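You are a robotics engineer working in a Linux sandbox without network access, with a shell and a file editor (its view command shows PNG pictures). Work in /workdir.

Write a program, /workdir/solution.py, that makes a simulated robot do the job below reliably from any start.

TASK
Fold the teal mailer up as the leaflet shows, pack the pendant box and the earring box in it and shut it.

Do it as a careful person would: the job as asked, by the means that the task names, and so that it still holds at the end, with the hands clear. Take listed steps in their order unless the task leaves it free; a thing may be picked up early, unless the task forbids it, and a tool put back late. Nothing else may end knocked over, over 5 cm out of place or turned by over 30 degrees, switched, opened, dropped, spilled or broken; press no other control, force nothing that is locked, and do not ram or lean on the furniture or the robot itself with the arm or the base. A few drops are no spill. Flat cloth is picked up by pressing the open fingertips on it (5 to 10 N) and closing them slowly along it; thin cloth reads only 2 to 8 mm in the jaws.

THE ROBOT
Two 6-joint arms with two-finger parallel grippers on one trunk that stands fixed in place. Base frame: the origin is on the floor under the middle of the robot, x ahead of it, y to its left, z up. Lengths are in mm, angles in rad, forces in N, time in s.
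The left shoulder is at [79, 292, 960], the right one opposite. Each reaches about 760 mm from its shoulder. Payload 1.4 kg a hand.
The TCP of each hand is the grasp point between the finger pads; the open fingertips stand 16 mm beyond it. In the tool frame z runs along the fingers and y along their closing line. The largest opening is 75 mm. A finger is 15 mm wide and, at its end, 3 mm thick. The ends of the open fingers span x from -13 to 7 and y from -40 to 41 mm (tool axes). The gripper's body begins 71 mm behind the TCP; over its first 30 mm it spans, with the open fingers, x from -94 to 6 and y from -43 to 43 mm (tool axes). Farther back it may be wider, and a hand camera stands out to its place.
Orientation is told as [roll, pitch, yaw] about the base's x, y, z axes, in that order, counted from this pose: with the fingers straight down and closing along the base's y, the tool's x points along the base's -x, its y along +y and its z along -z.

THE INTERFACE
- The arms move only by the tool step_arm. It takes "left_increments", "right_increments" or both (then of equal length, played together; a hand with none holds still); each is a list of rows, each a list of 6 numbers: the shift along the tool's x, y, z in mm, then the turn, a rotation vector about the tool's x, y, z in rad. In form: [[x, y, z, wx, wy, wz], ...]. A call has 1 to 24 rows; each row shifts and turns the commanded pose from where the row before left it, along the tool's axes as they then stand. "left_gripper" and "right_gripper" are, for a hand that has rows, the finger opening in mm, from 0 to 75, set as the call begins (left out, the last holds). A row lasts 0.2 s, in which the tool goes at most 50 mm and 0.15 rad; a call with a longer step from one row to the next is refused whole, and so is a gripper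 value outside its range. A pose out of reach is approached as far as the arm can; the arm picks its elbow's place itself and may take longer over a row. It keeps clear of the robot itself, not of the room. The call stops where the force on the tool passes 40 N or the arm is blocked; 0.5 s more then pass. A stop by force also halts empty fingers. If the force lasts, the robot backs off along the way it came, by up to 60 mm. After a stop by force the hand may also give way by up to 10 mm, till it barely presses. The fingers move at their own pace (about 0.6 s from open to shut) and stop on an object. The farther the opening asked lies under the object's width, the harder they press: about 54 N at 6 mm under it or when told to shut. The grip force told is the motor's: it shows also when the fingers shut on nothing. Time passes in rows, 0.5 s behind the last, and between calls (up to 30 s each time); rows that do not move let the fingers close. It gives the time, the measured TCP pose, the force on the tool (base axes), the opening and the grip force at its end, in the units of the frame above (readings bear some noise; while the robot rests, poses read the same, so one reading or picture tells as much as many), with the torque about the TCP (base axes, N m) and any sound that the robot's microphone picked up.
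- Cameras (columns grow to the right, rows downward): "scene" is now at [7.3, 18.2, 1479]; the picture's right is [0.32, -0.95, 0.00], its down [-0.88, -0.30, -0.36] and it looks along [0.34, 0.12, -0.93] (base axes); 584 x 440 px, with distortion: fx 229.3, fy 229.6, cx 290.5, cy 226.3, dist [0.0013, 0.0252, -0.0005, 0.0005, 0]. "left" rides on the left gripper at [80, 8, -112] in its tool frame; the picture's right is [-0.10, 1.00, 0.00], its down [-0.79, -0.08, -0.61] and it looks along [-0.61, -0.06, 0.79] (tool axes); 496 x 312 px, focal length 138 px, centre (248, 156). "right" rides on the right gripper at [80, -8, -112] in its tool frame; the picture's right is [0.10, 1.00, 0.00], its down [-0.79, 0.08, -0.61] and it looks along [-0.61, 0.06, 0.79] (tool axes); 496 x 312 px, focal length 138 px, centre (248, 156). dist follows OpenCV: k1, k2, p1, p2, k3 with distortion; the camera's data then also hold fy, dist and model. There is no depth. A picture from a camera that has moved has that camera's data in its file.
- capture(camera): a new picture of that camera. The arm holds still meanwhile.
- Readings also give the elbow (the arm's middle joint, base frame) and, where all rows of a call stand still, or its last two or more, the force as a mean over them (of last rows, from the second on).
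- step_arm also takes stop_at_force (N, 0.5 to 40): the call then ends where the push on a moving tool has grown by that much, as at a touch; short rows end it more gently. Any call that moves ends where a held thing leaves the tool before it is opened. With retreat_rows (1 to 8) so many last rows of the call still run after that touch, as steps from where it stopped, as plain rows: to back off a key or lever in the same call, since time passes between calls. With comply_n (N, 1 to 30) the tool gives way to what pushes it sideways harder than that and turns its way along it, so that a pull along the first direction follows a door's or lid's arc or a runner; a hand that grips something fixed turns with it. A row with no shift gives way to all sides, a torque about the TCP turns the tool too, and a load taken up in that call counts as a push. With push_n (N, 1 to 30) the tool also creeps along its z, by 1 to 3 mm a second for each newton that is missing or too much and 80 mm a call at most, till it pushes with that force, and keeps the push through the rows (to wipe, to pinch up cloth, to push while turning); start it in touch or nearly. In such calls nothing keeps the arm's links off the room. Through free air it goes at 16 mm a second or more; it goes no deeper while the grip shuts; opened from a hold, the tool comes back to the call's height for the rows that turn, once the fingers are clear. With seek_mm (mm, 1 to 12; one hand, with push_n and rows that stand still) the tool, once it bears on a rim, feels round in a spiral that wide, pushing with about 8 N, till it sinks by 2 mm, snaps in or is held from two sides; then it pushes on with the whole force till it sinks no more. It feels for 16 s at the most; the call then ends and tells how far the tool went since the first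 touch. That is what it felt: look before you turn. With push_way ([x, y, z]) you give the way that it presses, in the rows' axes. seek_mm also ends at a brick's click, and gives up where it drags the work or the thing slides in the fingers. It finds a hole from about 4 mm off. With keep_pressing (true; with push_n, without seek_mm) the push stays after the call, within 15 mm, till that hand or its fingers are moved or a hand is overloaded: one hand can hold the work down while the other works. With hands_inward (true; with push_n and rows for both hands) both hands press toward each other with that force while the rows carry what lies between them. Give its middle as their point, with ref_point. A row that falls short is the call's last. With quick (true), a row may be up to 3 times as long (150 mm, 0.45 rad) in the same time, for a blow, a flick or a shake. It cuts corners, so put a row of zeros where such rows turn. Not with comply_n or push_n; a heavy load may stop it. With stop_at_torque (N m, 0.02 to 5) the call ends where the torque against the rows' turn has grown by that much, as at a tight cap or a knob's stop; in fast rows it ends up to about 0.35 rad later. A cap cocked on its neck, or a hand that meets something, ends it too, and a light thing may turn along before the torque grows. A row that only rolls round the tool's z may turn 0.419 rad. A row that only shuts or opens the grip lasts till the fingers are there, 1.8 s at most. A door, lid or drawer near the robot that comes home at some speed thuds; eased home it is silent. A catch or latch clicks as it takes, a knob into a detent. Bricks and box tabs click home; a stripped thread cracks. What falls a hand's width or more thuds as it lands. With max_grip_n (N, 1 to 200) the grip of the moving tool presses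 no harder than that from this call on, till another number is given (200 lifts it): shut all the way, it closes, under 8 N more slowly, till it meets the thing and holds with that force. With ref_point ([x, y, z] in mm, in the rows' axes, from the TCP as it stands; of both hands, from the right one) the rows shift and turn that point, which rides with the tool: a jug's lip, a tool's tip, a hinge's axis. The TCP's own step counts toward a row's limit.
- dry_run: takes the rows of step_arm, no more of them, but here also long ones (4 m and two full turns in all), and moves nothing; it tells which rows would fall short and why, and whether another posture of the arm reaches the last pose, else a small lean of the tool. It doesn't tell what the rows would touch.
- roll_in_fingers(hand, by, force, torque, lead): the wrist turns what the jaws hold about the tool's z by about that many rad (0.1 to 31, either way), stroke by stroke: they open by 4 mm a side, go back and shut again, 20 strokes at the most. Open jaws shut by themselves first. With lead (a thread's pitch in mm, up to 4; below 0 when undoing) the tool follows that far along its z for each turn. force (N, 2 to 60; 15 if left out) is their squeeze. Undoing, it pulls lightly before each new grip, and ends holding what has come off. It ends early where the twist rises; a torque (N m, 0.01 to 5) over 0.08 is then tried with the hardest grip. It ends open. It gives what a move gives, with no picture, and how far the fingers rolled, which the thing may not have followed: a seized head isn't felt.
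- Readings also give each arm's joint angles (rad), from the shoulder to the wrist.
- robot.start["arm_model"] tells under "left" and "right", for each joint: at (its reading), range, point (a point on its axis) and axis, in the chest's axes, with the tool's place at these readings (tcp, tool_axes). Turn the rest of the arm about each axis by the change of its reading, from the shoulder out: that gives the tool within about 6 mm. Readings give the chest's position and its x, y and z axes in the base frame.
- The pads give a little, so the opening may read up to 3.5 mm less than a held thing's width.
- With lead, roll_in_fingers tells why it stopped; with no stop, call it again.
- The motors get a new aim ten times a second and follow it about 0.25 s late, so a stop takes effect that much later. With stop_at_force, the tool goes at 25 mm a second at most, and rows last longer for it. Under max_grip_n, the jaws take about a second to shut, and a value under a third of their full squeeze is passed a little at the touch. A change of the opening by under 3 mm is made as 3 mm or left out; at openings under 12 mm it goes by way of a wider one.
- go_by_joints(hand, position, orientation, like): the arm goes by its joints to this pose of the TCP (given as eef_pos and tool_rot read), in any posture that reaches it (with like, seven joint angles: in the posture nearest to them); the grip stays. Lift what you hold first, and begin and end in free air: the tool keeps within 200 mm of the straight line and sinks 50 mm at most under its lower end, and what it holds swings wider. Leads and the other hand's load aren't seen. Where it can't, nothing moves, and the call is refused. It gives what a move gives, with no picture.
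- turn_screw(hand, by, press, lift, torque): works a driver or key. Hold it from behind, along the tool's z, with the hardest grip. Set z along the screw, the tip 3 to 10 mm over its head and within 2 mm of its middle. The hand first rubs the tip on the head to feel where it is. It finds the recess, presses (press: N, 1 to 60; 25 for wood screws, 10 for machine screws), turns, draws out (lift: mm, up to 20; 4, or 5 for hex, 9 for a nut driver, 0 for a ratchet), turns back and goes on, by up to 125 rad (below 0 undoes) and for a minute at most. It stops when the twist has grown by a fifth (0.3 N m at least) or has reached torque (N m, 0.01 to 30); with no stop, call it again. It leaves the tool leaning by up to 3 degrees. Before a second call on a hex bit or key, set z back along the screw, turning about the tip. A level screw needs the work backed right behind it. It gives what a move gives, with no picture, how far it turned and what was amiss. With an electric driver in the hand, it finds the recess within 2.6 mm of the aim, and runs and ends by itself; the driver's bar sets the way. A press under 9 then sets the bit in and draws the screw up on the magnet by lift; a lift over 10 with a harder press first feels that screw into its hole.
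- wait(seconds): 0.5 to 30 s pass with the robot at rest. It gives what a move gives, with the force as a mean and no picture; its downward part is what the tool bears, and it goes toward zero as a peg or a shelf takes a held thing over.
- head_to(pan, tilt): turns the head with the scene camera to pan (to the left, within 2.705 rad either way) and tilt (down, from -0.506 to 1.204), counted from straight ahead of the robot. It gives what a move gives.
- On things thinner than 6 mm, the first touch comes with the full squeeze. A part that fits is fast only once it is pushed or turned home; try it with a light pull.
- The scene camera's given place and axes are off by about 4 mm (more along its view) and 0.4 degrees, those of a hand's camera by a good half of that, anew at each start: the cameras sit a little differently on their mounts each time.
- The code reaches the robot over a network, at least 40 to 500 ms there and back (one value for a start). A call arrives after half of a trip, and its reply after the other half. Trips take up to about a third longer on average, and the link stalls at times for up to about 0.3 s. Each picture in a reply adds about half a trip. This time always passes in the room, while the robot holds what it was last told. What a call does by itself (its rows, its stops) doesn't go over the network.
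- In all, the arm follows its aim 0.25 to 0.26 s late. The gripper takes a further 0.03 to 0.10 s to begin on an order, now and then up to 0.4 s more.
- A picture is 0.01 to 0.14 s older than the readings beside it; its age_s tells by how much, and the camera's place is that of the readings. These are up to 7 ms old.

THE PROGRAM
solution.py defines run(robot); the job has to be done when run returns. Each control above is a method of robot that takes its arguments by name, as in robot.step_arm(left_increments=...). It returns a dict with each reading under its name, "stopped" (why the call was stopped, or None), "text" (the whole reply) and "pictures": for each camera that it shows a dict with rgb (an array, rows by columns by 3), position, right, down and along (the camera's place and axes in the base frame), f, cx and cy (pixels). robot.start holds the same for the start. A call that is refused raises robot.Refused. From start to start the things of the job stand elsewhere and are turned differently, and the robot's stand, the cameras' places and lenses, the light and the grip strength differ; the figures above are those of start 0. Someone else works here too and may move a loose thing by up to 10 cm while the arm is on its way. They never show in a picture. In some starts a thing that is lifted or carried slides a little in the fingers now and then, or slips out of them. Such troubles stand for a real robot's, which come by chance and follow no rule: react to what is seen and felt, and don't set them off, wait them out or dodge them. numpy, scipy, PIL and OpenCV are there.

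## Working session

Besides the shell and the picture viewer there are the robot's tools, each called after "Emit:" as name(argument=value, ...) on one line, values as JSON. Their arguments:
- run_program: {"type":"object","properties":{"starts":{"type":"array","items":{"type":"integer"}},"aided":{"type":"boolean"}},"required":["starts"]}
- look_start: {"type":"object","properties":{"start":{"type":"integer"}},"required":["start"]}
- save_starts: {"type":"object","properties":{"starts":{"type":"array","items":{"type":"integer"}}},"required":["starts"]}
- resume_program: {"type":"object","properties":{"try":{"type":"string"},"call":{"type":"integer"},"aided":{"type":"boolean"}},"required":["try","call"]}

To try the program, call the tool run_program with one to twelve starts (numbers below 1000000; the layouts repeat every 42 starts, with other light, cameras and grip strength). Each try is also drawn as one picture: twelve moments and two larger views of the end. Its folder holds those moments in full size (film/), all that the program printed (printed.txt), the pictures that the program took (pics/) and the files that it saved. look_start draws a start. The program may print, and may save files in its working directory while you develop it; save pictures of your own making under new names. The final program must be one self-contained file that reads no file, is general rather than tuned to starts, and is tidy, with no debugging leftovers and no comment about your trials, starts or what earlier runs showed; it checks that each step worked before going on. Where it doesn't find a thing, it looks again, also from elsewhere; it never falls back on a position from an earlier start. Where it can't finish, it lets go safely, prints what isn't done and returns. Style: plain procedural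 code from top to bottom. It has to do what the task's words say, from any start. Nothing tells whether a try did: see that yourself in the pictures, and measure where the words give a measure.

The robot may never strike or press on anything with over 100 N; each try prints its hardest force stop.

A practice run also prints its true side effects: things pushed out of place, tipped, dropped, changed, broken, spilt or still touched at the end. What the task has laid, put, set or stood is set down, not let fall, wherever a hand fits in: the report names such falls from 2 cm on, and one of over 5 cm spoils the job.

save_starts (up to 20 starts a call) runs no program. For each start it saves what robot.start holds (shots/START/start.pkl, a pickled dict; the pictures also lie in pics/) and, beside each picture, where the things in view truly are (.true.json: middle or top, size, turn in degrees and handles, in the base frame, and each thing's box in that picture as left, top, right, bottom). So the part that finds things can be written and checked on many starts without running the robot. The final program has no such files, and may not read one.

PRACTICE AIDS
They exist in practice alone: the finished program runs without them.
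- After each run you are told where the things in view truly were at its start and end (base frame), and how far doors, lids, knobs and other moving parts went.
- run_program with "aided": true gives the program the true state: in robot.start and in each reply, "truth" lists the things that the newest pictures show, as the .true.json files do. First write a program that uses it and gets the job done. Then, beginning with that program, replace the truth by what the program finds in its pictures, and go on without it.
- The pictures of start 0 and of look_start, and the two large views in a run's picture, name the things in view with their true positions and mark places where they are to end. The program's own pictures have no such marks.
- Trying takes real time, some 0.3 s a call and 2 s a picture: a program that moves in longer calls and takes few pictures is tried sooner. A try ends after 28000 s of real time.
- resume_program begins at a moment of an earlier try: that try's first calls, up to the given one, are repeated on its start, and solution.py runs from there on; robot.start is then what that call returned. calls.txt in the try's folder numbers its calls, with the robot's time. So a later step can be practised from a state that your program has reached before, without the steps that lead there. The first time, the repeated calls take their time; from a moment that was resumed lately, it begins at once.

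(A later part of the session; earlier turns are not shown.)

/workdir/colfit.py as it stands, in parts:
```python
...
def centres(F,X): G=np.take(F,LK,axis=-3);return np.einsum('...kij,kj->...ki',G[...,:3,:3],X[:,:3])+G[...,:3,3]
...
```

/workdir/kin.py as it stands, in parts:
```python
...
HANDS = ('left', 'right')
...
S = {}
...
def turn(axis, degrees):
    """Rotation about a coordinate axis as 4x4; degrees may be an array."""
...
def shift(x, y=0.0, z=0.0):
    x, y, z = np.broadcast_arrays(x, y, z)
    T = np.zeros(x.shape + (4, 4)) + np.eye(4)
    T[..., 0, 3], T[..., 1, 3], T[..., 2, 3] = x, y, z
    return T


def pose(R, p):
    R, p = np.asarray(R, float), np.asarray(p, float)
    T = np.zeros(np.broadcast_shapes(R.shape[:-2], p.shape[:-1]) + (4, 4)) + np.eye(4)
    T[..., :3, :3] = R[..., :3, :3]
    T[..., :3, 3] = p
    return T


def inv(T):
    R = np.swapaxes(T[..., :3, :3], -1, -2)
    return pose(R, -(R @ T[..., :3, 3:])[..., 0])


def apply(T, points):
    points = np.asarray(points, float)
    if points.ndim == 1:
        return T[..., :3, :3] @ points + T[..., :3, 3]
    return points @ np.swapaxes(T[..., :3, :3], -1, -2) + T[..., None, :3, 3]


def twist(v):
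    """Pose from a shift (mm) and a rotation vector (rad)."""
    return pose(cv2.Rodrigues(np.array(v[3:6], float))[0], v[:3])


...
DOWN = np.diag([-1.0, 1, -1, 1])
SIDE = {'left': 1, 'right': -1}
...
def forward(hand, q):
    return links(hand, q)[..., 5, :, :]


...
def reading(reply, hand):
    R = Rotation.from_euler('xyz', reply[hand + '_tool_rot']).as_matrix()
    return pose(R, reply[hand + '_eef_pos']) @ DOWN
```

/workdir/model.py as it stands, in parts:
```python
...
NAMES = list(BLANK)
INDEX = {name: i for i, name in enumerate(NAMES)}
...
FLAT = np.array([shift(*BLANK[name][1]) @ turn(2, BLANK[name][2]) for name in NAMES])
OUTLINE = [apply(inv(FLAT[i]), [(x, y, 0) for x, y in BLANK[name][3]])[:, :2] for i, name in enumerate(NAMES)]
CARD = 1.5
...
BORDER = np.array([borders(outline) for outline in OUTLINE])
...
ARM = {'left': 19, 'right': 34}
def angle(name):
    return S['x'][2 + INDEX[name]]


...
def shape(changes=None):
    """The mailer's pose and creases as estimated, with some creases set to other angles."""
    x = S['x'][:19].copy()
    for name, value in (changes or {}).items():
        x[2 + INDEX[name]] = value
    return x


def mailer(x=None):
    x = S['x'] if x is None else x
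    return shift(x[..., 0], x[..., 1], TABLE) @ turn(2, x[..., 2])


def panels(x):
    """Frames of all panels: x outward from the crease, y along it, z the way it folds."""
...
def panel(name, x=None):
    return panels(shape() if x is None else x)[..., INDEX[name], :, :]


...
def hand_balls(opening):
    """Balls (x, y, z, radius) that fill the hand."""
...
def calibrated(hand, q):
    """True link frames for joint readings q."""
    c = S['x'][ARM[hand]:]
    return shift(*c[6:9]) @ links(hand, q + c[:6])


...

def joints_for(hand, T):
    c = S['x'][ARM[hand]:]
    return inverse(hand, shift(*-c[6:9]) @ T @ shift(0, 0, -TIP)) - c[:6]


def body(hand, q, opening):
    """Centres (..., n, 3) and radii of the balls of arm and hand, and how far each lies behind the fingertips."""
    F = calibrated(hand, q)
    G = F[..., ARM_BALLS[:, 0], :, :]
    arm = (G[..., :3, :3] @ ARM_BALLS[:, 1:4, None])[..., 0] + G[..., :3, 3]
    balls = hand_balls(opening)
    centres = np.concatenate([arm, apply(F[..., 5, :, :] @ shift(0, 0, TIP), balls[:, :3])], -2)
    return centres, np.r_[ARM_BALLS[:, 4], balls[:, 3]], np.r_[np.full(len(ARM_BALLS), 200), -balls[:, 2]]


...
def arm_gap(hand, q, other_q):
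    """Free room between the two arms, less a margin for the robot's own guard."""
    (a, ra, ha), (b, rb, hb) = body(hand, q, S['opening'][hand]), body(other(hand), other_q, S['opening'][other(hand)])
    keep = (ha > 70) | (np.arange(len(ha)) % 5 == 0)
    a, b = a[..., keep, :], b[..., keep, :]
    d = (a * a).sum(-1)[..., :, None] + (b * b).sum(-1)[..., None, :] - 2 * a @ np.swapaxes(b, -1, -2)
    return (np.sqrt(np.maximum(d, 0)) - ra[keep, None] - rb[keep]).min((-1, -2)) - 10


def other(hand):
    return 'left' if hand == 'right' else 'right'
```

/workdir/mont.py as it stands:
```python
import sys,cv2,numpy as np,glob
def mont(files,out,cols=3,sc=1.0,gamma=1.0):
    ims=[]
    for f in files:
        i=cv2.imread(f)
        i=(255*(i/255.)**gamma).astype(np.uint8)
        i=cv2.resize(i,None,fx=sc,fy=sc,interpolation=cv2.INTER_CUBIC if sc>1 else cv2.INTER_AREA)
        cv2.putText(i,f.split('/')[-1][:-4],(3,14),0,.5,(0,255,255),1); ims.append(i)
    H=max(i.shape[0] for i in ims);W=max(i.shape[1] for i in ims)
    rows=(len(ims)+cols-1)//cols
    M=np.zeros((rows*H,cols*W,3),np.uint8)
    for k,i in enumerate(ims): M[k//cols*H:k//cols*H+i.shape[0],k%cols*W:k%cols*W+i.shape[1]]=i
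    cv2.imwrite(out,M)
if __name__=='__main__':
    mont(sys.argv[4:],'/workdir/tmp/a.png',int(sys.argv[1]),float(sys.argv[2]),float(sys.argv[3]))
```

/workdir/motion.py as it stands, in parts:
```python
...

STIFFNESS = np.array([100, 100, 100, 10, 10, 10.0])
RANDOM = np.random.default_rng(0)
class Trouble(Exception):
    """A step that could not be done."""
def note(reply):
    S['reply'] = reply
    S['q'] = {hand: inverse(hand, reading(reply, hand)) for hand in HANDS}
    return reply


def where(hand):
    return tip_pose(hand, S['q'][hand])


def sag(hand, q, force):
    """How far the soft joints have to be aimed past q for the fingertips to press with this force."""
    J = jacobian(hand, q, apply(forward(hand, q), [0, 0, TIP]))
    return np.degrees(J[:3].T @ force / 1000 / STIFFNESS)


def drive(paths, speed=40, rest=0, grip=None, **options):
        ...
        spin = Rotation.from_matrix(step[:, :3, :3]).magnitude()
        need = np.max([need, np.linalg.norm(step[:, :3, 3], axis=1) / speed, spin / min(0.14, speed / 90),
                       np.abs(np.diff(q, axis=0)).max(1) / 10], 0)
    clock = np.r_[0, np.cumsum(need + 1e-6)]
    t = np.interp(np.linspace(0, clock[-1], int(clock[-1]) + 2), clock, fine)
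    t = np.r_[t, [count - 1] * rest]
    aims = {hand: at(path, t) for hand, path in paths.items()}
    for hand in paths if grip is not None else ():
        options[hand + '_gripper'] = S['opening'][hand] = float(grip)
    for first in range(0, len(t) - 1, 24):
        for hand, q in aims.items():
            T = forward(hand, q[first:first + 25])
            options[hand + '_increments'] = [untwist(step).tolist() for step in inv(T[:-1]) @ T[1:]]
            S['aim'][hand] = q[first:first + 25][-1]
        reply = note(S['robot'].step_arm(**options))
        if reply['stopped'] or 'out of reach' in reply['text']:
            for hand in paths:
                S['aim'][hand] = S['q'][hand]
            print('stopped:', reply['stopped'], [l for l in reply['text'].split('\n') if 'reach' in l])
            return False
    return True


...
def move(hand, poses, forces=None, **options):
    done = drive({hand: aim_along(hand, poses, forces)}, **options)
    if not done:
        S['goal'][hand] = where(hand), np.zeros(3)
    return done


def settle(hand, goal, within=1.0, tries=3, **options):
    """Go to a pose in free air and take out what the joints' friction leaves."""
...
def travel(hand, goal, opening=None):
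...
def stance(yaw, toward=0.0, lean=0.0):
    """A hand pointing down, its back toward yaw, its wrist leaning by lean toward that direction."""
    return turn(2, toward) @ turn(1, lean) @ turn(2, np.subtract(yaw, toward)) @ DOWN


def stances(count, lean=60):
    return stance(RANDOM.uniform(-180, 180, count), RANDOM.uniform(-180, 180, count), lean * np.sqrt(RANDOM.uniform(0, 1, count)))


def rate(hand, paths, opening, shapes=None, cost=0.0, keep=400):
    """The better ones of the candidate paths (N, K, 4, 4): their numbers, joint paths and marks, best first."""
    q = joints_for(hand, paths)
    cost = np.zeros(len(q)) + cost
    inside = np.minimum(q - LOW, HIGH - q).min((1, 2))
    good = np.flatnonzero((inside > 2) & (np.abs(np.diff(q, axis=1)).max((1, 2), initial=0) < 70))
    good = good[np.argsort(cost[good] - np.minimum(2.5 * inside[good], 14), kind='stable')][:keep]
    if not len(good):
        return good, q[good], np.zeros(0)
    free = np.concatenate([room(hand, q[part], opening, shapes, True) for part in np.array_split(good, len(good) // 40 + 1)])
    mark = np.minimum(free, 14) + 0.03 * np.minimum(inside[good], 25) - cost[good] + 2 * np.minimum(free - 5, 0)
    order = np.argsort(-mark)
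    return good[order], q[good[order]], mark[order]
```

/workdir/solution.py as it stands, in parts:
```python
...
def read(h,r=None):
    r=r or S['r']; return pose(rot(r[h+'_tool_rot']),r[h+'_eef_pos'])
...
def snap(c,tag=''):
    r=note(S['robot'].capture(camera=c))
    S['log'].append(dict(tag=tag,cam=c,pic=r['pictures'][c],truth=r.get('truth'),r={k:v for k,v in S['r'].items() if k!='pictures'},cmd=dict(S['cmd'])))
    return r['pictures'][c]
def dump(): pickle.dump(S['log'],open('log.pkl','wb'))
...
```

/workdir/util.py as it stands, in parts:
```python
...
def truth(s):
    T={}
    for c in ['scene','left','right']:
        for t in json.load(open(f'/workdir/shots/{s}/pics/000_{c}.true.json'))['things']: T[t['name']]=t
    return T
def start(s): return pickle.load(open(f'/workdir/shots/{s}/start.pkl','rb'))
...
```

```bash
cd /workdir; cat > ops.py <<'E'
from motion import *


# ---------------------------------------------------------------- working the card

FINGERTIP = np.array([(x, y, 0) for x in (-6, 6) for y in (-2.6, 2.6)])
TORQUE = 0.62  # N mm to fold a millimetre of crease


def lead(R, direction):
    """How far the fingertips stand out from their middle in this direction."""
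    return (apply(R, FINGERTIP) * np.asarray(direction)[..., None, :]).sum(-1).max(-1)


def crease_torque(name):
    outline = OUTLINE[INDEX[name]]
    return TORQUE * np.ptp(outline[np.abs(outline[:, 0]) < 1, 1])


def sweep(name, first, last, count=7, changes=None):
    return np.array([shape({**(changes or {}), name: a}) for a in np.linspace(first, last, count)])


def carried(R, frames, share):
    """Stances (N) that turn along with a panel (K frames) by a share of its turn: (N, K)."""
    spin = Rotation.from_matrix(frames[1:, :3, :3] @ np.swapaxes(frames[:-1, :3, :3], 1, 2)).as_rotvec()
    spin = np.cumsum(np.vstack([np.zeros(3), spin]), 0)
    turns = Rotation.from_rotvec((share[:, None, None] * spin).reshape(-1, 3)).as_matrix()
    return pose(turns.reshape(len(R), -1, 3, 3) @ R[:, None, :3, :3], np.zeros(3))


def home(hand):
    return pose(stance(-35 * SIDE[hand]), [300, 320 * SIDE[hand], 970])


def let_go(hand):
    """Take a holding hand off the card."""
    if S['holder'] == hand:
        S['holder'] = None
        move(hand, S['goal'][hand][0], speed=20)
        move(hand, shift(0, 0, 12) @ where(hand) @ shift(0, 0, -25), speed=25)


def park(hand):
    let_go(hand)
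    if np.linalg.norm((S['goal'][hand][0] - home(hand))[:3, 3]) > 5:
        travel(hand, home(hand))


def on_base(R, spots):
    M = mailer()
    contact = pose(R, apply(M, np.c_[spots, 2 * CARD + lead(R, [0, 0, -1])]))
    return np.stack([shift(0, 0, 12) @ contact @ shift(0, 0, -25), contact], 1)


def press(hand, contact, force):
    settle(hand, shift(0, 0, 6) @ contact, within=2.5, tries=1)
    move(hand, [contact, contact], [[0, 0, -3], [0, 0, -force]], speed=8)
    S['holder'], S['press'] = hand, force


def team(hand, paths, shapes, cost, spots, spot_cost=None, opening=0, force=14):
    """Choose one of the paths and a place for the other hand to hold the base down; set both hands ready."""
    holder = other(hand)
    numbers, q, marks = rate(hand, paths, opening, shapes, cost)
    if not len(numbers):
        raise Trouble('the %s hand cannot reach the place' % hand)
    numbers, q, marks = numbers[:40], q[:40], marks[:40]
    places = RANDOM.uniform(*spots, (1500, 2))
    holds = on_base(stances(1500, 55), places)
    price = np.zeros(len(holds))
    if S['holder'] == holder:
        here = apply(inv(mailer()), where(holder)[:3, 3])[:2]
        if (here > np.array(spots[0]) - 5).all() and (here < np.array(spots[1]) + 5).all():
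            holds[0], places[0], price[0] = where(holder), here, -4
    price += 0 if spot_cost is None else spot_cost(places)
    price += 3 * (1 + holds[:, 1, 2, 2])
    ends = [0, len(shapes) // 2, -1]
    kept, hold_q, hold_marks = rate(holder, holds[:, [0, 1, 1, 1]], 0, shapes[[0] + ends], price, 500)
    kept, hold_q, hold_marks = kept[:70], hold_q[:70, 1], hold_marks[:70]
    before, S['opening'] = S['opening'], {hand: opening, holder: 0}
    gaps = np.array([arm_gap(hand, path[None, ::2], hold_q[:, None]).min(1) for path in q])
    S['opening'] = before
    total = marks[:, None] + hold_marks + 0.5 * np.minimum(gaps, 25) + 3 * np.minimum(gaps - 8, 0)
    i, j = np.unravel_index(total.argmax(), total.shape)
    debug('team', hand, 'marks %.1f %.1f gap %.0f' % (marks[i], hold_marks[j], gaps[i, j]), 'stay' if price[kept[j]] < 0 and kept[j] == 0 else places[kept[j]], described(paths[numbers[i], 0]), described(paths[numbers[i], -1]), described(holds[kept[j], 1]))
    if S['holder'] != holder or kept[j] != 0:
        let_go(S['holder'])  if S['holder'] else None
        if arm_gap(holder, hold_q[j], S['q'][hand]) < 40:
            park(hand)
        travel(holder, holds[kept[j], 0], 0)
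        press(holder, holds[kept[j], 1], force)
    elif force != S['press']:
        S['press'] = force
        move(holder, S['goal'][holder][0], [0, 0, -force])
    travel(hand, paths[numbers[i], 0], opening)
    return numbers[i]


def pry(hand, name, edge, normal, push, to, spots, grab=6.0):
    """Lift a flat panel by a fingertip pressed against its edge.

    edge is the place on the edge, normal the edge's outward direction and push the direction to press in,
    all as the blank lies flat in the mailer frame."""
    count = 2500
    shapes = sweep(name, angle(name), to, 9)
    flat = panel(name, shapes) @ inv(FLAT[INDEX[name]])
    M = mailer()
    out = M[:3, :3] @ [np.cos(np.radians(normal)), np.sin(np.radians(normal)), 0]
    askew, lean = RANDOM.uniform(-12, 12, count), RANDOM.uniform(0, 25, count)
    R = turn(2, S['x'][2]) @ stance(normal + RANDOM.choice([-90, 90], count) + askew, RANDOM.uniform(-180, 180, count), lean)
    share = RANDOM.uniform(0, 0.7, count)
    offset = lead(R, -out)[:, None] * out + lead(R, [0, 0, -1])[:, None] * [0, 0, 1]
    turned = carried(R, flat, share)
    arc = pose(turned, apply(flat, [*edge, -CARD]) + (turned @ inv(R)[:, None])[..., :3, :3].__matmul__(offset[:, None, :, None])[..., 0])
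    landing = shift(*(2.5 * out)) @ arc[:, 0]
    paths = np.concatenate([(shift(0, 0, 25) @ landing)[:, None], arc], 1)
    cost = 0.1 * lean + 0.15 * np.abs(askew) + 8 * np.maximum(0, R[:, :3, 2] @ out)
    along = np.array([np.cos(np.radians(push)), np.sin(np.radians(push))])
    best = team(hand, paths, shapes[[0, *range(9)]], cost, spots,
                lambda p: 0.06 * np.abs((p - edge) @ [-along[1], along[0]]), force=24)
    arc, landing = arc[best], landing[best]
    settle(hand, shift(0, 0, 6) @ landing)
    landing = shift(*(S['goal'][hand][0] - shift(0, 0, 6) @ landing)[:2, 3]) @ landing
    move(hand, [landing, landing], [[0, 0, 0], [0, 0, -7]], speed=8)
    level = where(hand)[2, 3] - landing[2, 3] + 0.5
    debug('level', level, described(where(hand)))
    arc = shift(0, 0, level) @ arc
    forces = flat[:, :3, :3] @ [*(grab * along), 0]
    move(hand, [shift(0, 0, level) @ landing, arc[0]], [[0, 0, 0], forces[0]], speed=8)
    debug('edge', described(where(hand)))
    lever = apply(inv(FLAT[INDEX[name]]), [*edge, 0])[0]
    forces += flat[:, :3, 2] * crease_torque(name) / lever * np.minimum(1, np.linspace(0, to / 24, 9))[:, None]
    move(hand, arc[1:], forces[1:], speed=10)
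    S['x'][:19] = shapes[-1]
    debug('top', described(where(hand)), described(arc[-1]))
    peek(hand, name)
    move(hand, shift(*(flat[-1, :3, :3] @ [*(-8 * along), 0] + [0, 0, 14])) @ where(hand), speed=15)
    S['x'][2 + INDEX[name]] = max(0, to - 24)


def touching_paths(name, shapes, spots, R, share, way):
    """Paths that lead the shut fingers against a panel's face while it turns; way is +1 for the outer face."""
    frames = panel(name, shapes)
    local = inv(frames) @ pose(carried(R, frames, share), apply(frames, np.c_[spots, np.zeros(len(R))]).swapaxes(0, 1))
    balls = hand_balls(0)[:42]
    c = apply(local, balls[:, :3])
    outside = (c[..., :2] @ BORDER[INDEX[name], :, :2].T + BORDER[INDEX[name], :, 2]).max(-1)
    depth = way * c[..., 2] + CARD + np.sqrt(np.maximum(balls[:, 3] ** 2 - np.maximum(outside, 0) ** 2, 0))
    back = np.where(outside < balls[:, 3], depth, 0).max(-1)
    return frames @ shift(0, 0, -way * back) @ local, back


def push(hand, name, to, region, spots, changes=None, force=14):
    """Turn a raised panel to an angle with the shut fingers, touching it within region (least and most x, y)."""
    count = 3000
    first = angle(name)
    way = np.sign(to - first)
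    shapes = sweep(name, first, to, 7, changes)
    places = RANDOM.uniform(*region, (count, 2))
    share = RANDOM.uniform(0, 1, count) * RANDOM.integers(0, 2, count)
    arc, back = touching_paths(name, shapes, places, stances(count, 70), share, way)
    normals = way * panel(name, shapes)[:, :3, 2]
    near = shift(*(-9 * normals[0])) @ arc[:, 0]
    paths = np.concatenate([(near @ shift(0, 0, -30))[:, None], near[:, None], arc], 1)
    cost = 0.5 * np.maximum(back.max(1) - 7, 0) + share - 0.05 * places[:, 0]
    best = team(hand, paths, shapes[[0, 0, *range(7)]], cost, spots, force=force)
    settle(hand, near[best], within=2.5, tries=1)
    forces = normals * crease_torque(name) / places[best, 0] * np.minimum(1, np.abs(np.linspace(0, to - first, 7)) / 24)[:, None]
    move(hand, arc[best], forces, speed=12)
    debug('pushed', described(where(hand)), described(arc[best, -1]))
    S['x'][:19] = shapes[-1]
    peek(hand, name)
    rest = to - way * min(24, abs(to - first))
    steps = int(np.ceil(6 * min(1, 30 / abs(to - first))))
    retreat = shift(*(-9 * normals[-1 - steps])) @ arc[best, -1 - steps]
    move(hand, [*arc[best, ::-1][1:steps + 1], retreat, retreat @ shift(0, 0, -30)], speed=20)
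    S['x'][2 + INDEX[name]] = rest
E
cat > dev.py <<'E'
from ops import *
import sys, pickle, os, time
np.set_printoptions(precision=1, suppress=True, linewidth=200)
CAL = {15: {'left': ([-0.72, 0.49, -0.15, -6.33, -1.51, 1.38], [-14.91, 2.55, -0.59]), 'right': ([-0.46, 1.88, -1.9, 8.06, -1.18, 5.46], [15.06, -8.56, -3.76])}}
def debug(*a): print('%6.1f' % S['reply']['clock'], *a, *[l for l in S['reply']['text'].split('\n') if 'click' in l or 'sound' in l.lower() or 'thud' in l])
def described(T):
    T = inv(mailer()) @ T; u = -T[:3, 2]; lean = np.degrees(np.arccos(np.clip(u[2], -1, 1))); to = np.degrees(np.arctan2(u[1], u[0]))
    R = turn(2, to) @ turn(1, -lean) @ turn(2, -to) @ T
    return '(%.1f %.1f %.1f|y%.0f l%.0f>%.0f)' % (*T[:3, 3], np.degrees(np.arctan2(-R[1, 0], -R[0, 0])), lean, to)
def short(n): return ''.join(w[0] for w in n.split())
def take_truth(truth, tag='', use=True):
    T = {t['name']: t for t in truth}
    m = T.get('teal mailer'); a = {n: T['teal mailer ' + n]['now'] for n in NAMES if 'teal mailer ' + n in T}
    debug('TRUTH', tag, m and (m['centre'], m['yaw'], m['tilt']), ' '.join('%s %.1f' % (short(n), v) for n, v in a.items() if abs(v) > .4), '?' + ','.join(short(n) for n in NAMES[1:] if n not in a))
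    if not use or os.environ.get('FAKE') and tag: return
    for n, v in a.items(): S['x'][2 + INDEX[n]] = v
    if m:
        S['x'][:3] = *m['centre'][:2], m['yaw']
        F = panels(shape()); num = den = 0
        for n in a:
            if a[n] == a[n] and abs(F[INDEX[n], 2, 2] - 1) < .01:
                p = (apply(F[INDEX[n]], [*(OUTLINE[INDEX[n]].min(0) + OUTLINE[INDEX[n]].max(0)) / 2, 0]) - F[0, :3, 3])[:2]; t = np.array(T['teal mailer ' + n]['centre'][:2]) - F[0, :2, 3]
                num += p[0] * t[1] - p[1] * t[0]; den += p @ p
        if den > 3e4: S['x'][2] += np.clip(np.degrees(num / den), -.5, .5)
    for n, key in (('order board', 'board'), ('mailer leaflet', 'leaflet'), ('pendant box', 'pendant'), ('earring box', 'earring')):
        if n in T and key != 'leaflet': S['things'][key] = shift(*T[n]['centre']) @ turn(2, T[n]['yaw']), np.array(T[n]['size']) / 2
def snap(cam, tag):
    r = S['robot'].capture(camera=cam)
    S['log'].append(dict(tag=tag, cam=cam, pic=r['pictures'][cam], truth=r.get('truth'), q=dict(S['q']), aim=dict(S['aim']), x=S['x'].copy(), opening=dict(S['opening']), r={k: v for k, v in S['reply'].items() if k != 'pictures'}))
    return r['truth']
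def peek(hand, name):
    t = snap(hand, 'peek')
    if not any(x['name'] == 'teal mailer ' + name for x in t): t = t + snap('scene', 'peek')
    take_truth(t, 'peek', False)
def look(*cams):
    take_truth(sum([snap(c, 'look') for c in cams or ('scene',)], []), 'look')
def begin(robot, cal=15):
    if not os.environ.get('FAKE'): sys.stdout = open('out.txt', 'w', buffering=1)
    S.update(robot=robot, x=np.zeros(49), things={}, holder=None, press=0, log=[])
    for h in HANDS:
        dq, t = CAL[cal][h]
        S['x'][ARM[h]:ARM[h] + 9] = *(np.degrees(dq) / 100 * ([-1, 1, 1, 1, -1, -1] if h == 'left' else 1)), *(np.array(t) + [0, 0, 3.7])
    note(robot.start if 'left_eef_pos' in robot.start else robot.wait(seconds=.5))
    S['aim'] = dict(S['q']); S['goal'] = {h: (where(h), np.zeros(3)) for h in HANDS}
    S['opening'] = {h: float(round(S['reply'][h + '_width'])) for h in HANDS}
    take_truth(robot.start.get('truth') or [])
def checkpoint(name):
    "the state, to be pasted for resume_program"
    pickle.dump({k: v for k, v in S.items() if k not in ('robot', 'log', 'reply')}, open('state_%s.pkl' % name, 'wb'))
    debug('CHECKPOINT', name)
def run(robot):
    try: job(robot)
    except Exception:
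        import traceback; traceback.print_exc(file=sys.stdout)
    if not os.environ.get('FAKE'): pickle.dump(S['log'], open('log.pkl', 'wb'))
E
cat > mk.sh <<'E'
#!/bin/bash
# usage: mk.sh files...   (concatenated into solution.py, local imports dropped)
cd /workdir; cat "$@" | grep -v '^from \(kin\|model\|motion\|ops\|dev\|vision\|steps\) import' > solution.py; python3 -m py_compile solution.py
E
cat > fake.py <<'E'
"ideal dummy robot: runs solution.py offline"
import sys,runpy,os,json,time
import util
from kin import *
class Fake:
    class Refused(Exception): pass
    def __init__(s,n):
        s.start=util.start(n);s.start['truth']=list(util.truth(n).values())
        s.T={h:reading(s.start,h) for h in HANDS};s.n=0;s.t=0;s.w={h:75 for h in HANDS}
    def reply(s):
        r=dict(stopped=None,text='',clock=s.t)
        for h in HANDS:
            T=s.T[h]
            G=s.G['S']
            if np.any(G['goal'][h][1]) if 'goal' in G else False: T=forward(h,s.G['joints_for'](h,G['goal'][h][0]))
            r[h+'_eef_pos']=T[:3,3]*1;r[h+'_tool_rot']=Rotation.from_matrix((T@DOWN)[:3,:3]).as_euler('xyz');r[h+'_force']=[0,0,0];r[h+'_width']=s.w[h]
        return r
    def step_arm(s,**k):
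        s.n+=1;s.t+=.7
        for i in range(max(len(k.get(h+'_increments',[])) for h in HANDS)):
            s.t+=.2
            for h in HANDS:
                if h+'_increments' in k:
                    r=k[h+'_increments'][i];s.T[h]=s.T[h]@twist(r);s.w[h]=k.get(h+'_gripper',s.w[h])
                    assert np.linalg.norm(r[:3])<50 and np.linalg.norm(r[3:])<.15,r
        return s.reply()
    def wait(s,**k): return s.reply()
    def capture(s,camera): return dict(pictures=s.start['pictures'],truth=s.start['truth'])
f=Fake(int(sys.argv[1]));os.chdir('/workdir/tmp');os.environ['FAKE']='1'
f.G={};exec(compile(open('/workdir/solution.py').read(),'solution.py','exec'),f.G);t=time.time();f.G['run'](f);print('calls',f.n,'cpu',round(time.time()-t))
E
cat > x1.py <<'E'
from dev import *
def job(robot):
    begin(robot)
    base = ((-80, -35), (80, 42))
    pry('left', 'front wall', (-25, -114), -90, 90, 75, ((-30, 10), (60, 42)))
    look()
    for to in (90, 105, 112):
        push('left', 'front wall', to, ((35, -75), (52, -20)), ((20, 10), (80, 42)))
        look()
    checkpoint('a')
    pry('left', 'back wall', (-104, 112), 90, -60, 100, ((-30, -25), (80, 10)))
    look()
E
./mk.sh kin.py model.py motion.py ops.py dev.py x1.py; python3 fake.py 15 | grep -v TRUTH
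```

```text
   0.0 team left marks 14.4 12.2 gap 26 [-2.3 15.3] (-25.0 -119.2 25.1|y-1 l1>-134) (-25.0 -71.8 61.6|y-1 l2>103) (-2.3 15.3 6.8|y-15 l38>27)
  14.4 level 0.4999999999998863 (-25.0 -119.2 0.1|y-1 l1>-134)
  16.5 edge (-25.0 -116.7 0.6|y-1 l1>-134)
  18.4 top (-25.0 -71.8 62.1|y-1 l2>103) (-25.0 -71.8 62.1|y-1 l2>103)
  19.7 team left marks 11.6 14.7 gap 66 [78.3 35.3] (-58.4 -110.6 52.7|y-12 l31>-65) (-64.9 -55.6 49.7|y-12 l31>-65) (78.3 35.3 4.3|y6 l12>15)
  35.8 pushed (-64.9 -55.6 49.7|y-12 l31>-65) (-64.9 -55.6 49.7|y-12 l31>-65)
  37.3 team left marks 16.5 18.7 gap 61 stay (-23.7 -103.3 61.6|y-13 l42>-79) (-27.5 -41.7 48.2|y-13 l42>-79) (78.3 35.3 4.3|y6 l12>15)
  41.2 pushed (-27.5 -41.7 48.2|y-13 l42>-79) (-27.5 -41.7 48.2|y-13 l42>-79)
  42.7 team left marks 17.3 18.7 gap 72 stay (-54.1 -92.9 70.5|y-19 l47>-69) (-61.9 -34.6 49.8|y-19 l47>-69) (78.3 35.3 4.3|y6 l12>15)
  46.4 pushed (-61.9 -34.6 49.8|y-19 l47>-69) (-61.9 -34.6 49.8|y-19 l47>-69)
  47.9 CHECKPOINT a
  47.9 team left marks 12.3 -8.0 gap 27 [59.1  3.8] (-104.0 117.4 26.9|y2 l17>165) (-104.0 42.1 64.8|y-7 l60>-109) (59.1 3.8 6.9|y83 l39>-101)
  67.0 level 0.4999999999997726 (-104.0 117.4 1.9|y2 l17>165)
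  69.3 edge (-104.0 114.9 2.4|y2 l17>165)
  72.4 top (-104.0 42.1 65.3|y-7 l60>-109) (-104.0 42.1 65.3|y-7 l60>-109)
calls 39 cpu 5
```

```bash
cd /workdir; cat > x1.py <<'E'
from dev import *
def job(robot):
    begin(robot)
    pry('left', 'front wall', (-25, -114), -90, 90, 75, ((-30, 10), (60, 42)))
    look()
    if angle('front wall') < 25: return
    for to in (90, 105, 112):
        push('left', 'front wall', to, ((35, -75), (52, -20)), ((20, 10), (80, 42)))
        look()
    checkpoint('a')
    pry('left', 'back wall', (-104, 112), 90, -60, 75, ((-30, -25), (80, 10)))
    look()
    if angle('back wall') < 25: return
    for to in (100, 112):
        push('left', 'back wall', to, ((35, 40), (55, 85)), ((60, -40), (150, 20)))
        look()
    checkpoint('b')
E
sed -i 's/^def look(\*cams):/def look(*cams):\n    if os.environ.get("FAKE"): return/' dev.py
./mk.sh kin.py model.py motion.py ops.py dev.py x1.py; python3 fake.py 15 | grep -v TRUTH | tail -9
```

```text
  65.0 level 0.5000000000003411 (-104.0 117.2 2.0|y1 l18>165)
  67.3 edge (-104.0 114.7 2.5|y1 l18>165)
  69.6 top (-104.0 69.2 63.4|y-6 l42>-116) (-104.0 69.2 63.4|y-6 l42>-116)
  71.1 team left marks -17.9 14.7 gap 157 [144.7 -16.7] (-108.3 90.4 29.3|y69 l68>177) (-80.6 52.7 38.7|y65 l68>-180) (144.7 -16.7 3.7|y-1 l6>-50)
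  86.1 pushed (-80.6 52.7 38.7|y65 l68>-180) (-80.6 52.7 38.7|y65 l68>-180)
  87.6 team left marks 7.7 14.5 gap 222 [146.5   5.7] (-111.7 81.5 46.8|y87 l68>171) (-84.2 43.3 40.6|y87 l68>171) (146.5 5.7 5.0|y61 l21>6)
  99.6 pushed (-84.2 43.3 40.6|y87 l68>171) (-84.2 43.3 40.6|y87 l68>171)
 101.1 CHECKPOINT b
calls 57 cpu 7
```

Emit:
run_program(starts=[15], aided=true)

```text
start 15: the program ran to its end; ended at 23 s after 15 calls; force stops 1, the hardest at 47 N; side effects: parcel is still touched; parcel right side is still touched; picture: runs/017_start15/film.png
truly, at the start (base frame, mm): teal mailer middle [446.0, 45.0, 741.0], turned -75.0 degrees; pendant box middle [646.0, -106.0, 762.0], turned -159.0 degrees; teal mailer inside top [450.0, 46.0, 743.0], turned -75.0 degrees; earring box middle [674.0, -192.0, 761.0], turned -159.0 degrees; teal mailer left inner wall middle [398.0, 233.0, 741.0], turned to -0.0 degrees (shut 90.0, open 0.0); mailer leaflet middle [601.0, 436.0, 873.0], turned -47.0 degrees; teal mailer left wall top middle [406.0, 200.0, 741.0], turned to -0.0 degrees (shut 90.0, open 0.0); teal mailer left outer wall middle [415.0, 166.0, 741.0], turned to -0.0 degrees (shut 90.0, open 0.0); teal mailer left front ear middle [339.0, 133.0, 741.0], turned to -0.0 degrees (shut 90.0, open 0.0); teal mailer left back ear middle [497.0, 175.0, 741.0], turned to 0.0 degrees (shut 90.0, open 0.0)
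truly, at the end (base frame, mm): teal mailer middle [452.0, 48.0, 741.0], turned -78.0 degrees; pendant box middle [647.0, -110.0, 762.0], turned -159.0 degrees; teal mailer inside top [455.0, 49.0, 743.0], turned -78.0 degrees; earring box middle [674.0, -195.0, 761.0], turned -159.0 degrees; teal mailer front wall middle [371.0, 32.0, 742.0], turned to 0.7 degrees (shut 90.0, open 0.0); teal mailer back wall middle [533.0, 65.0, 742.0], turned to 0.0 degrees (shut 90.0, open 0.0); teal mailer left front ear middle [349.0, 142.0, 742.0], turned to 0.1 degrees (shut 90.0, open 0.0); teal mailer right outer wall middle [477.0, -74.0, 741.0], turned to -0.0 degrees (shut 90.0, open 0.0); teal mailer right back ear middle [554.0, -45.0, 742.0], turned to 0.1 degrees (shut 90.0, open 0.0); teal mailer right front ear middle [394.0, -78.0, 742.0], turned to 0.0 degrees (shut 90.0, open 0.0); teal mailer left outer wall middle [426.0, 171.0, 742.0], turned to -0.0 degrees (shut 90.0, open 0.0); teal mailer left back ear middle [509.0, 175.0, 742.0], turned to 0.0 degrees (shut 90.0, open 0.0); teal mailer right wall top middle [484.0, -108.0, 741.0], turned to 0.1 degrees (shut 90.0, open 0.0); teal mailer lid middle [613.0, 81.0, 742.0], turned to -0.0 degrees (shut 90.0, open 0.0); teal mailer left wall top middle [419.0, 205.0, 742.0], turned to -0.0 degrees (shut 90.0, open 0.0); teal mailer right lid wing middle [634.0, -22.0, 742.0], turned to 0.1 degrees (shut 90.0, open 0.0)
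truly, parts that move: teal mailer left inner wall turns from 90 (shut) to 0 (open) degrees: -0 at the start, -0 to -0 on the way, -0 at the end; teal mailer left wall top turns from 90 (shut) to 0 (open) degrees: -0 at the start, -0 to -0 on the way, -0 at the end; teal mailer left outer wall turns from 90 (shut) to 0 (open) degrees: -0 at the start, -0 to 0.1 on the way, -0 at the end; teal mailer left front ear turns from 90 (shut) to 0 (open) degrees: -0 at the start, -0 to 0.1 on the way, 0.1 at the end; teal mailer left back ear turns from 90 (shut) to 0 (open) degrees: 0 at the start, 0 to 0 on the way, 0 at the end; teal mailer back wall turns from 90 (shut) to 0 (open) degrees: -0 at the start, -0 to -0 on the way, 0 at the end; teal mailer front wall turns from 90 (shut) to 0 (open) degrees: 0 at the start, 0 to 0.8 on the way, 0.7 at the end; teal mailer right outer wall turns from 90 (shut) to 0 (open) degrees: -0 at the start, -0 to -0 on the way, -0 at the end
```

```bash
cd /workdir; cat $(ls -d runs/* | tail -1)/out.txt
```

```text
   0.0 TRUTH  ([446.0, 45.0, 741.0], -75.0, 0)  ?fw,bw,l,tf,llw,rfe,rbe,row,rwt,riw,rlw
   0.0 team left marks 14.4 12.2 gap 26 [-2.3 15.3] (-25.0 -119.2 25.1|y-1 l1>-134) (-25.0 -71.8 61.6|y-1 l2>103) (-2.3 15.3 6.8|y-15 l38>27)
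stopped: stopped in row 16 (right hand): the force on the tool passed its limit at 47 N (the readings are from after the stop); the commanded pose is now the measured one []
  18.6 level -0.87525565005717 (-27.1 -120.7 -1.3|y-0 l0>70)
  20.4 edge (-28.5 -109.6 2.5|y1 l1>-91)
stopped: None ['left hand out of reach, approached as far as the arm can: row 4 (row 4: the arm would meet the other arm; short by 10.0 mm and 0.017 rad)']
  21.8 top (-16.6 -76.8 27.4|y-0 l7>-108) (-25.0 -71.8 60.8|y-1 l2>103)
  21.8 TRUTH peek ([452.0, 48.0, 741.0], -78.0, 0) fw 0.7 ?tf,liw,llw,riw
stopped: None ['left hand out of reach, approached as far as the arm can: row 1 (row 1: the arm would meet the other arm; short by 12.0 mm and 0.0 rad)']
  22.6 TRUTH look ([452.0, 48.0, 741.0], -78.0, 0) fw 0.7 ?tf,liw,llw,riw
```

```bash
cd /workdir; d=$(ls -d runs/* | tail -1); cat $d/calls.txt | cut -c1-200 | head -20; cat > tmp/g.py <<'E'
import sys,pickle; sys.path.insert(0,'/workdir')
from dev import *
import colfit,util,lib
X=np.load('spheres.npy')
def raw(h,q):
    q=np.array(q,float)*([-1,1,1,1,-1,-1] if h=='left' else 1);q[4]+=90;return np.radians(q)
L=pickle.load(open(sys.argv[1]+'/log.pkl','rb'))
for e in L:
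    S['x']=e['x'].copy();S['opening']=e['opening']
    q=e['q'];g1=arm_gap('left',q['left'],q['right']);S['x'][19:]=0
    g2=arm_gap('left',q['left'],q['right'])
    F=[colfit.frames(colfit.m[h],raw(h,q[h])) for h in HANDS]
    a=colfit.centres(F[0],X);b=colfit.centres(F[1],X);D=np.linalg.norm(a[:,None]-b,axis=-1)-X[:,3,None]-X[:,3]
    (a,ra,_),(b,rb,_)=body('left',q['left'],0),body('right',q['right'],0);D2=np.linalg.norm(a[:,None]-b,axis=-1)-ra[:,None]-rb
    print(g1,g2,D.min(),np.unravel_index(D.argmin(),D.shape),np.unravel_index(D2.argmin(),D2.shape),len(ra),e['r']['right_force'],q['right']-e['aim']['right'])
E
python3 tmp/g.py $d
```

```text
1 4.8 s step_arm
2 5.9 s step_arm
3 6.6 s step_arm
4 11.2 s step_arm
5 14.2 s step_arm
6 14.9 s step_arm
7 15.7 s step_arm
8 16.5 s step_arm
9 17.2 s step_arm
10 18.6 s step_arm
11 20.4 s step_arm
12 21.8 s step_arm
13 21.8 s capture
14 22.6 s step_arm
15 22.7 s capture
28.265790505787706 10.482389773389826 3.679384750955343 (np.int64(8), np.int64(3)) (np.int64(8), np.int64(2)) 85 [3.2, 0.8, 6.7] [-0.  -0.5  0.7 -0.9 -0.   0. ]
28.197401437655557 10.430632148287629 3.4644413665246034 (np.int64(8), np.int64(3)) (np.int64(8), np.int64(2)) 85 [3.4, -0.4, 6.8] [-0.  -0.5  0.8 -0.9 -0.   0.1]
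```

```bash
cd /workdir; d=$(ls -d runs/* | tail -1); ls $d/film $d/pics; python3 mont.py 2 1 0.8 $d/pics/01[0-9]_*.png
```

```text
runs/017_start15/film:
00_0s.png
01_6s.png
02_6s.png
03_11s.png
04_11s.png
05_16s.png
06_16s.png
07_22s.png
08_22s.png
09_23s.png
10_23s.png
11_23s.png

runs/017_start15/pics:
000_left.json
000_left.png
000_right.json
000_right.png
000_scene.json
000_scene.png
017_left.json
017_left.png
019_scene.json
019_scene.png
```

View /workdir/tmp/a.png

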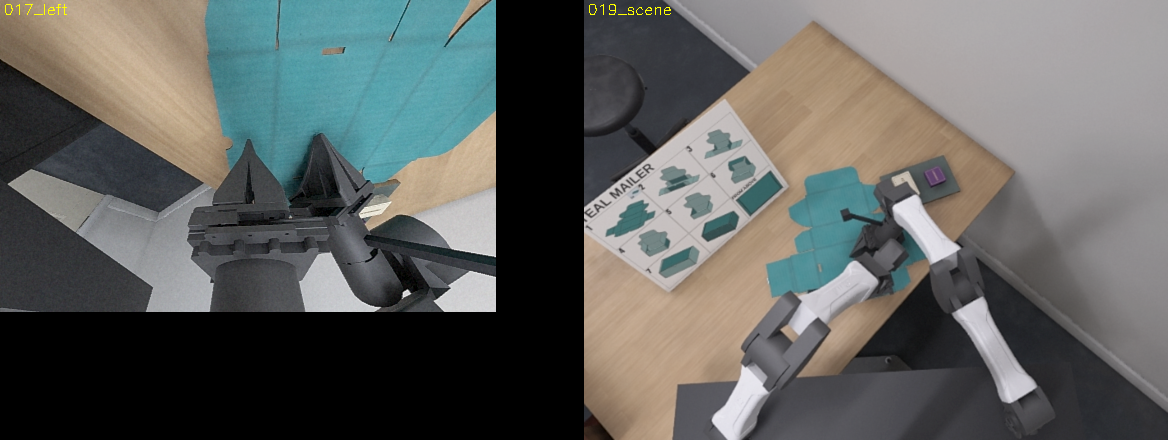

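```bash
cd /workdir; python3 - <<'E'
import re
s=open('motion.py').read()
s=s.replace("[100, 100, 100, 10, 10, 10.0]","[400, 400, 400, 10, 10, 10.0]")
s=s.replace("if reply['stopped'] or 'out of reach' in reply['text']:","if reply['stopped'] or 'out of reach' in reply['text']:")
open('motion.py','w').write(s)
s=open('model.py').read()
s=s.replace('''def body(hand, q, opening):''','''def body(hand, q, opening, frames=calibrated):''').replace("    F = calibrated(hand, q)\n    G","    F = frames(hand, q)\n    G")
s=s.replace('''    (a, ra, ha), (b, rb, hb) = body(hand, q, S['opening'][hand]), body(other(hand), other_q, S['opening'][other(hand)])
''','''    a, ra, ha = body(hand, q, S['opening'][hand], links)
    b, rb, _ = body(other(hand), other_q, S['opening'][other(hand)], links)
''').replace(".min((-1, -2)) - 10",".min((-1, -2)) - 25")
open('model.py','w').write(s)
s=open('ops.py').read()
s=s.replace("    S['holder'], S['press'] = hand, force\n","    S['holder'], S['press'] = hand, force\n    debug('press', described(where(hand)), S['reply'][hand + '_force'], S['q'][hand] - S['aim'][hand])\n")
s=s.replace("gaps = np.array([arm_gap(hand, path[None, ::2], hold_q[:, None]).min(1) for path in q])","""aimed = np.array([p + sag(holder, p, [0, 0, -force]) for p in hold_q])
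    gaps = np.array([np.minimum(arm_gap(hand, path[None, ::2], hold_q[:, None]), arm_gap(hand, path[None, ::2], aimed[:, None])).min(1) for path in q])""")
open('ops.py','w').write(s)
E
./mk.sh kin.py model.py motion.py ops.py dev.py x1.py; python3 fake.py 15 | grep team
```

```text
   0.0 team left marks 13.7 12.2 gap -3 [-2.3 15.3] (-25.0 -119.3 25.8|y-2 l7>-147) (-25.0 -71.6 63.0|y-1 l13>117) (-2.3 15.3 6.8|y-15 l38>27)
  17.9 team left marks 10.4 14.7 gap 35 [78.3 35.3] (-65.7 -109.1 54.9|y-26 l23>-125) (-58.9 -57.2 51.7|y-26 l23>-125) (78.3 35.3 4.3|y6 l12>15)
  34.7 team left marks 16.5 18.7 gap 27 stay (-23.7 -103.3 61.6|y-13 l42>-79) (-27.5 -41.7 48.2|y-13 l42>-79) (78.3 35.3 4.3|y6 l12>15)
  40.5 team left marks 17.3 18.7 gap 24 stay (-54.1 -92.9 70.5|y-19 l47>-69) (-61.9 -34.6 49.8|y-19 l47>-69) (78.3 35.3 4.3|y6 l12>15)
  45.7 team left marks 13.9 9.4 gap 26 [ 73.4 -24.9] (-104.0 117.2 25.2|y-1 l2>167) (-104.0 70.1 61.8|y-2 l51>-93) (73.4 -24.9 5.6|y31 l24>6)
  65.9 team left marks -17.9 14.7 gap 141 [144.7 -16.7] (-108.3 90.4 29.3|y69 l68>177) (-80.6 52.7 38.7|y65 l68>-180) (144.7 -16.7 3.7|y-1 l6>-50)
  82.7 team left marks 7.5 14.6 gap 182 [148.5 -17.3] (-89.2 88.4 63.5|y115 l51>157) (-67.8 39.0 48.8|y111 l48>164) (148.5 -17.3 4.8|y36 l17>-5)
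```

Emit:
run_program(starts=[15], aided=true)

```text
start 15: the program ran to its end; ended at 21 s after 15 calls; force stops 0; side effects: parcel is still touched; picture: runs/018_start15/film.png
truly, at the start (base frame, mm): teal mailer middle [446.0, 45.0, 741.0], turned -75.0 degrees; pendant box middle [646.0, -106.0, 762.0], turned -159.0 degrees; teal mailer inside top [450.0, 46.0, 743.0], turned -75.0 degrees; earring box middle [674.0, -192.0, 761.0], turned -159.0 degrees; teal mailer left inner wall middle [398.0, 233.0, 741.0], turned to -0.0 degrees (shut 90.0, open 0.0); mailer leaflet middle [601.0, 436.0, 873.0], turned -47.0 degrees; teal mailer left wall top middle [406.0, 200.0, 741.0], turned to -0.0 degrees (shut 90.0, open 0.0); teal mailer left outer wall middle [415.0, 166.0, 741.0], turned to -0.0 degrees (shut 90.0, open 0.0); teal mailer left front ear middle [339.0, 133.0, 741.0], turned to -0.0 degrees (shut 90.0, open 0.0); teal mailer left back ear middle [497.0, 175.0, 741.0], turned to 0.0 degrees (shut 90.0, open 0.0)
truly, at the end (base frame, mm): teal mailer middle [447.0, 45.0, 741.0], turned -75.0 degrees; pendant box middle [646.0, -106.0, 762.0], turned -159.0 degrees; teal mailer inside top [451.0, 46.0, 743.0], turned -75.0 degrees; earring box middle [674.0, -192.0, 761.0], turned -159.0 degrees; teal mailer back wall middle [527.0, 66.0, 741.0], turned to 0.0 degrees (shut 90.0, open 0.0); teal mailer front wall middle [367.0, 24.0, 741.0], turned to 0.0 degrees (shut 90.0, open 0.0); teal mailer right outer wall middle [478.0, -76.0, 741.0], turned to 0.0 degrees (shut 90.0, open 0.0); teal mailer right back ear middle [554.0, -43.0, 741.0], turned to 0.0 degrees (shut 90.0, open 0.0); teal mailer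 left front ear middle [340.0, 133.0, 742.0], turned to 0.0 degrees (shut 90.0, open 0.0); teal mailer left outer wall middle [415.0, 166.0, 741.0], turned to 0.0 degrees (shut 90.0, open 0.0); teal mailer left back ear middle [497.0, 175.0, 741.0], turned to 0.0 degrees (shut 90.0, open 0.0); teal mailer right front ear middle [396.0, -84.0, 742.0], turned to 0.0 degrees (shut 90.0, open 0.0); teal mailer lid middle [606.0, 87.0, 742.0], turned to -0.0 degrees (shut 90.0, open 0.0); teal mailer right wall top middle [487.0, -110.0, 742.0], turned to -0.0 degrees (shut 90.0, open 0.0); teal mailer left wall top middle [406.0, 200.0, 742.0], turned to -0.0 degrees (shut 90.0, open 0.0); teal mailer right lid wing middle [632.0, -15.0, 742.0], turned to 0.0 degrees (shut 90.0, open 0.0)
truly, parts that move: teal mailer left inner wall turns from 90 (shut) to 0 (open) degrees: -0 at the start, -0 to -0 on the way, -0 at the end; teal mailer left wall top turns from 90 (shut) to 0 (open) degrees: -0 at the start, -0 to -0 on the way, -0 at the end; teal mailer left outer wall turns from 90 (shut) to 0 (open) degrees: -0 at the start, -0 to -0 on the way, 0 at the end; teal mailer left front ear turns from 90 (shut) to 0 (open) degrees: -0 at the start, -0 to -0 on the way, 0 at the end; teal mailer left back ear turns from 90 (shut) to 0 (open) degrees: 0 at the start, 0 to 0 on the way, 0 at the end; teal mailer back wall turns from 90 (shut) to 0 (open) degrees: -0 at the start, -0 to -0 on the way, 0 at the end; teal mailer front wall turns from 90 (shut) to 0 (open) degrees: 0 at the start, 0 to 0.1 on the way, 0 at the end; teal mailer right outer wall turns from 90 (shut) to 0 (open) degrees: -0 at the start, -0 to -0 on the way, 0 at the end
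```

```bash
cd /workdir; cat $(ls -d runs/* | tail -1)/out.txt
```

```text
   0.0 TRUTH  ([446.0, 45.0, 741.0], -75.0, 0)  ?fw,bw,l,tf,llw,rfe,rbe,row,rwt,riw,rlw
   0.0 team left marks 13.7 12.2 gap -3 [-2.3 15.3] (-25.0 -119.3 25.8|y-2 l7>-147) (-25.0 -71.6 63.0|y-1 l13>117) (-2.3 15.3 6.8|y-15 l38>27)
   9.8 press (4.6 12.1 -1.1|y-15 l36>30) [-0.4, 1.7, 22.0] [  0.1  -2.2   0.3   0.6 -16.   -2.3]
  16.6 level 1.0688008290122752 (-25.2 -119.7 1.4|y-2 l7>-151)
  18.2 edge (-24.3 -113.2 2.6|y-2 l8>-141)
stopped: None ['left hand out of reach, approached as far as the arm can: row 7 (row 7: the arm would meet the other arm; short by 7.0 mm and 0.035 rad)']
  20.2 top (-14.0 -59.3 53.0|y-2 l8>175) (-25.0 -71.6 64.1|y-1 l13>117)
  20.2 TRUTH peek ([447.0, 45.0, 741.0], -75.0, 0)  ?tf,liw,llw,riw
  21.3 TRUTH look ([447.0, 45.0, 741.0], -75.0, 0)  ?tf,liw,llw,riw
```

```bash
cd /workdir; python3 - <<'E'
s=open('ops.py').read()
a=s.index("    numbers, q, marks = numbers[:40]");b=s.index("    places = RANDOM")
s=s[:a]+"    some = spread(marks)\n    numbers, q, marks = numbers[some], q[some], marks[some]\n"+s[b:]
s=s.replace("    kept, hold_q, hold_marks = kept[:70], hold_q[:70, 1], hold_marks[:70]\n","    some = spread(hold_marks)\n    kept, hold_q, hold_marks = kept[some], hold_q[some, 1], hold_marks[some]\n")
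s=s.replace("def team(",'''def spread(marks, count=90):
    """The best candidates and a sample of those that are nearly as good."""
    fair = max((marks > marks[0] - 9).sum(), min(count, len(marks)))
    return np.unique(np.round((fair - 1) * np.linspace(0, 1, count) ** 1.7).astype(int))


def team(''')
s=s.replace("np.minimum(arm_gap(hand, path[None, ::2], hold_q[:, None]), arm_gap(hand, path[None, ::2], aimed[:, None])).min(1)","np.minimum(arm_gap(hand, path[None, [1, len(path) // 2, -1]], hold_q[:, None]).min(1), arm_gap(hand, path[-1], aimed))")
s=s.replace("def rate(hand, paths, opening, shapes=None, cost=0.0, keep=400)","def rate(hand, paths, opening, shapes=None, cost=0.0, keep=600)")
s=s.replace("lambda p: 0.06 *","lambda p: 0.04 *")
s=s.replace("""    level = where(hand)[2, 3] - landing[2, 3] + 0.5
    debug('level', level, described(where(hand)))
""","""    level = where(hand)[2, 3] - landing[2, 3]
    debug('level', level, described(where(hand)), S['reply'][hand + '_force'])
    snap(hand, 'landed')
""")
s=s.replace("""    move(hand, [shift(0, 0, level) @ landing, arc[0]], [[0, 0, 0], forces[0]], speed=8)
    debug('edge', described(where(hand)))
""","""    move(hand, [shift(0, 0, level) @ landing, arc[0]], [[0, 0, -1.5], forces[0] * 1.2 + [0, 0, -1.5]], speed=8)
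    debug('edge', described(where(hand)), S['reply'][hand + '_force'])
    snap(hand, 'edge')
""")
s=s.replace("    move(hand, arc[1:], forces[1:], speed=10)\n","""    for k in (1, 3, 5, 7):
        move(hand, arc[k:k + 2], forces[k:k + 2], speed=10)
        debug('arc', shapes[k + 1, 2 + INDEX[name]], described(where(hand)), described(arc[k + 1]))
        peek(hand, name)
""").replace("""    debug('top', described(where(hand)), described(arc[-1]))
    peek(hand, name)
""","")
s=s.replace("    S['holder'], S['press'] = hand, force\n    debug","    S['holder'], S['press'] = hand, force\n    snap(hand, 'pressed')\n    debug")
open('ops.py','w').write(s)
s=open('motion.py').read()
s=s.replace("keep=400","keep=700")
open('motion.py','w').write(s)
E
for w in "'left', 'front wall', (-30" "'right', 'front wall', (30"; do
cat > x0.py <<E
from dev import *
def job(robot):
    begin(robot)
    pry($w, -114), -90, 90, 75, ((-70, -10), (70, 42)))
E
./mk.sh kin.py model.py motion.py ops.py dev.py x0.py; python3 fake.py 15 | grep 'team\|calls'; done
```

```text
   0.0 team left marks 13.5 11.4 gap 32 [25.2  1.2] (-30.0 -119.3 26.2|y-1 l11>-164) (-30.0 -71.7 63.0|y-1 l11>161) (25.2 1.2 5.2|y92 l52>4)
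calls 12 cpu 2
   0.0 team right marks 13.1 14.1 gap 26 [24.3 15.6] (30.0 -119.6 25.4|y5 l4>-125) (30.0 -72.2 61.9|y5 l3>-133) (24.3 15.6 5.8|y44 l32>165)
calls 12 cpu 2
```

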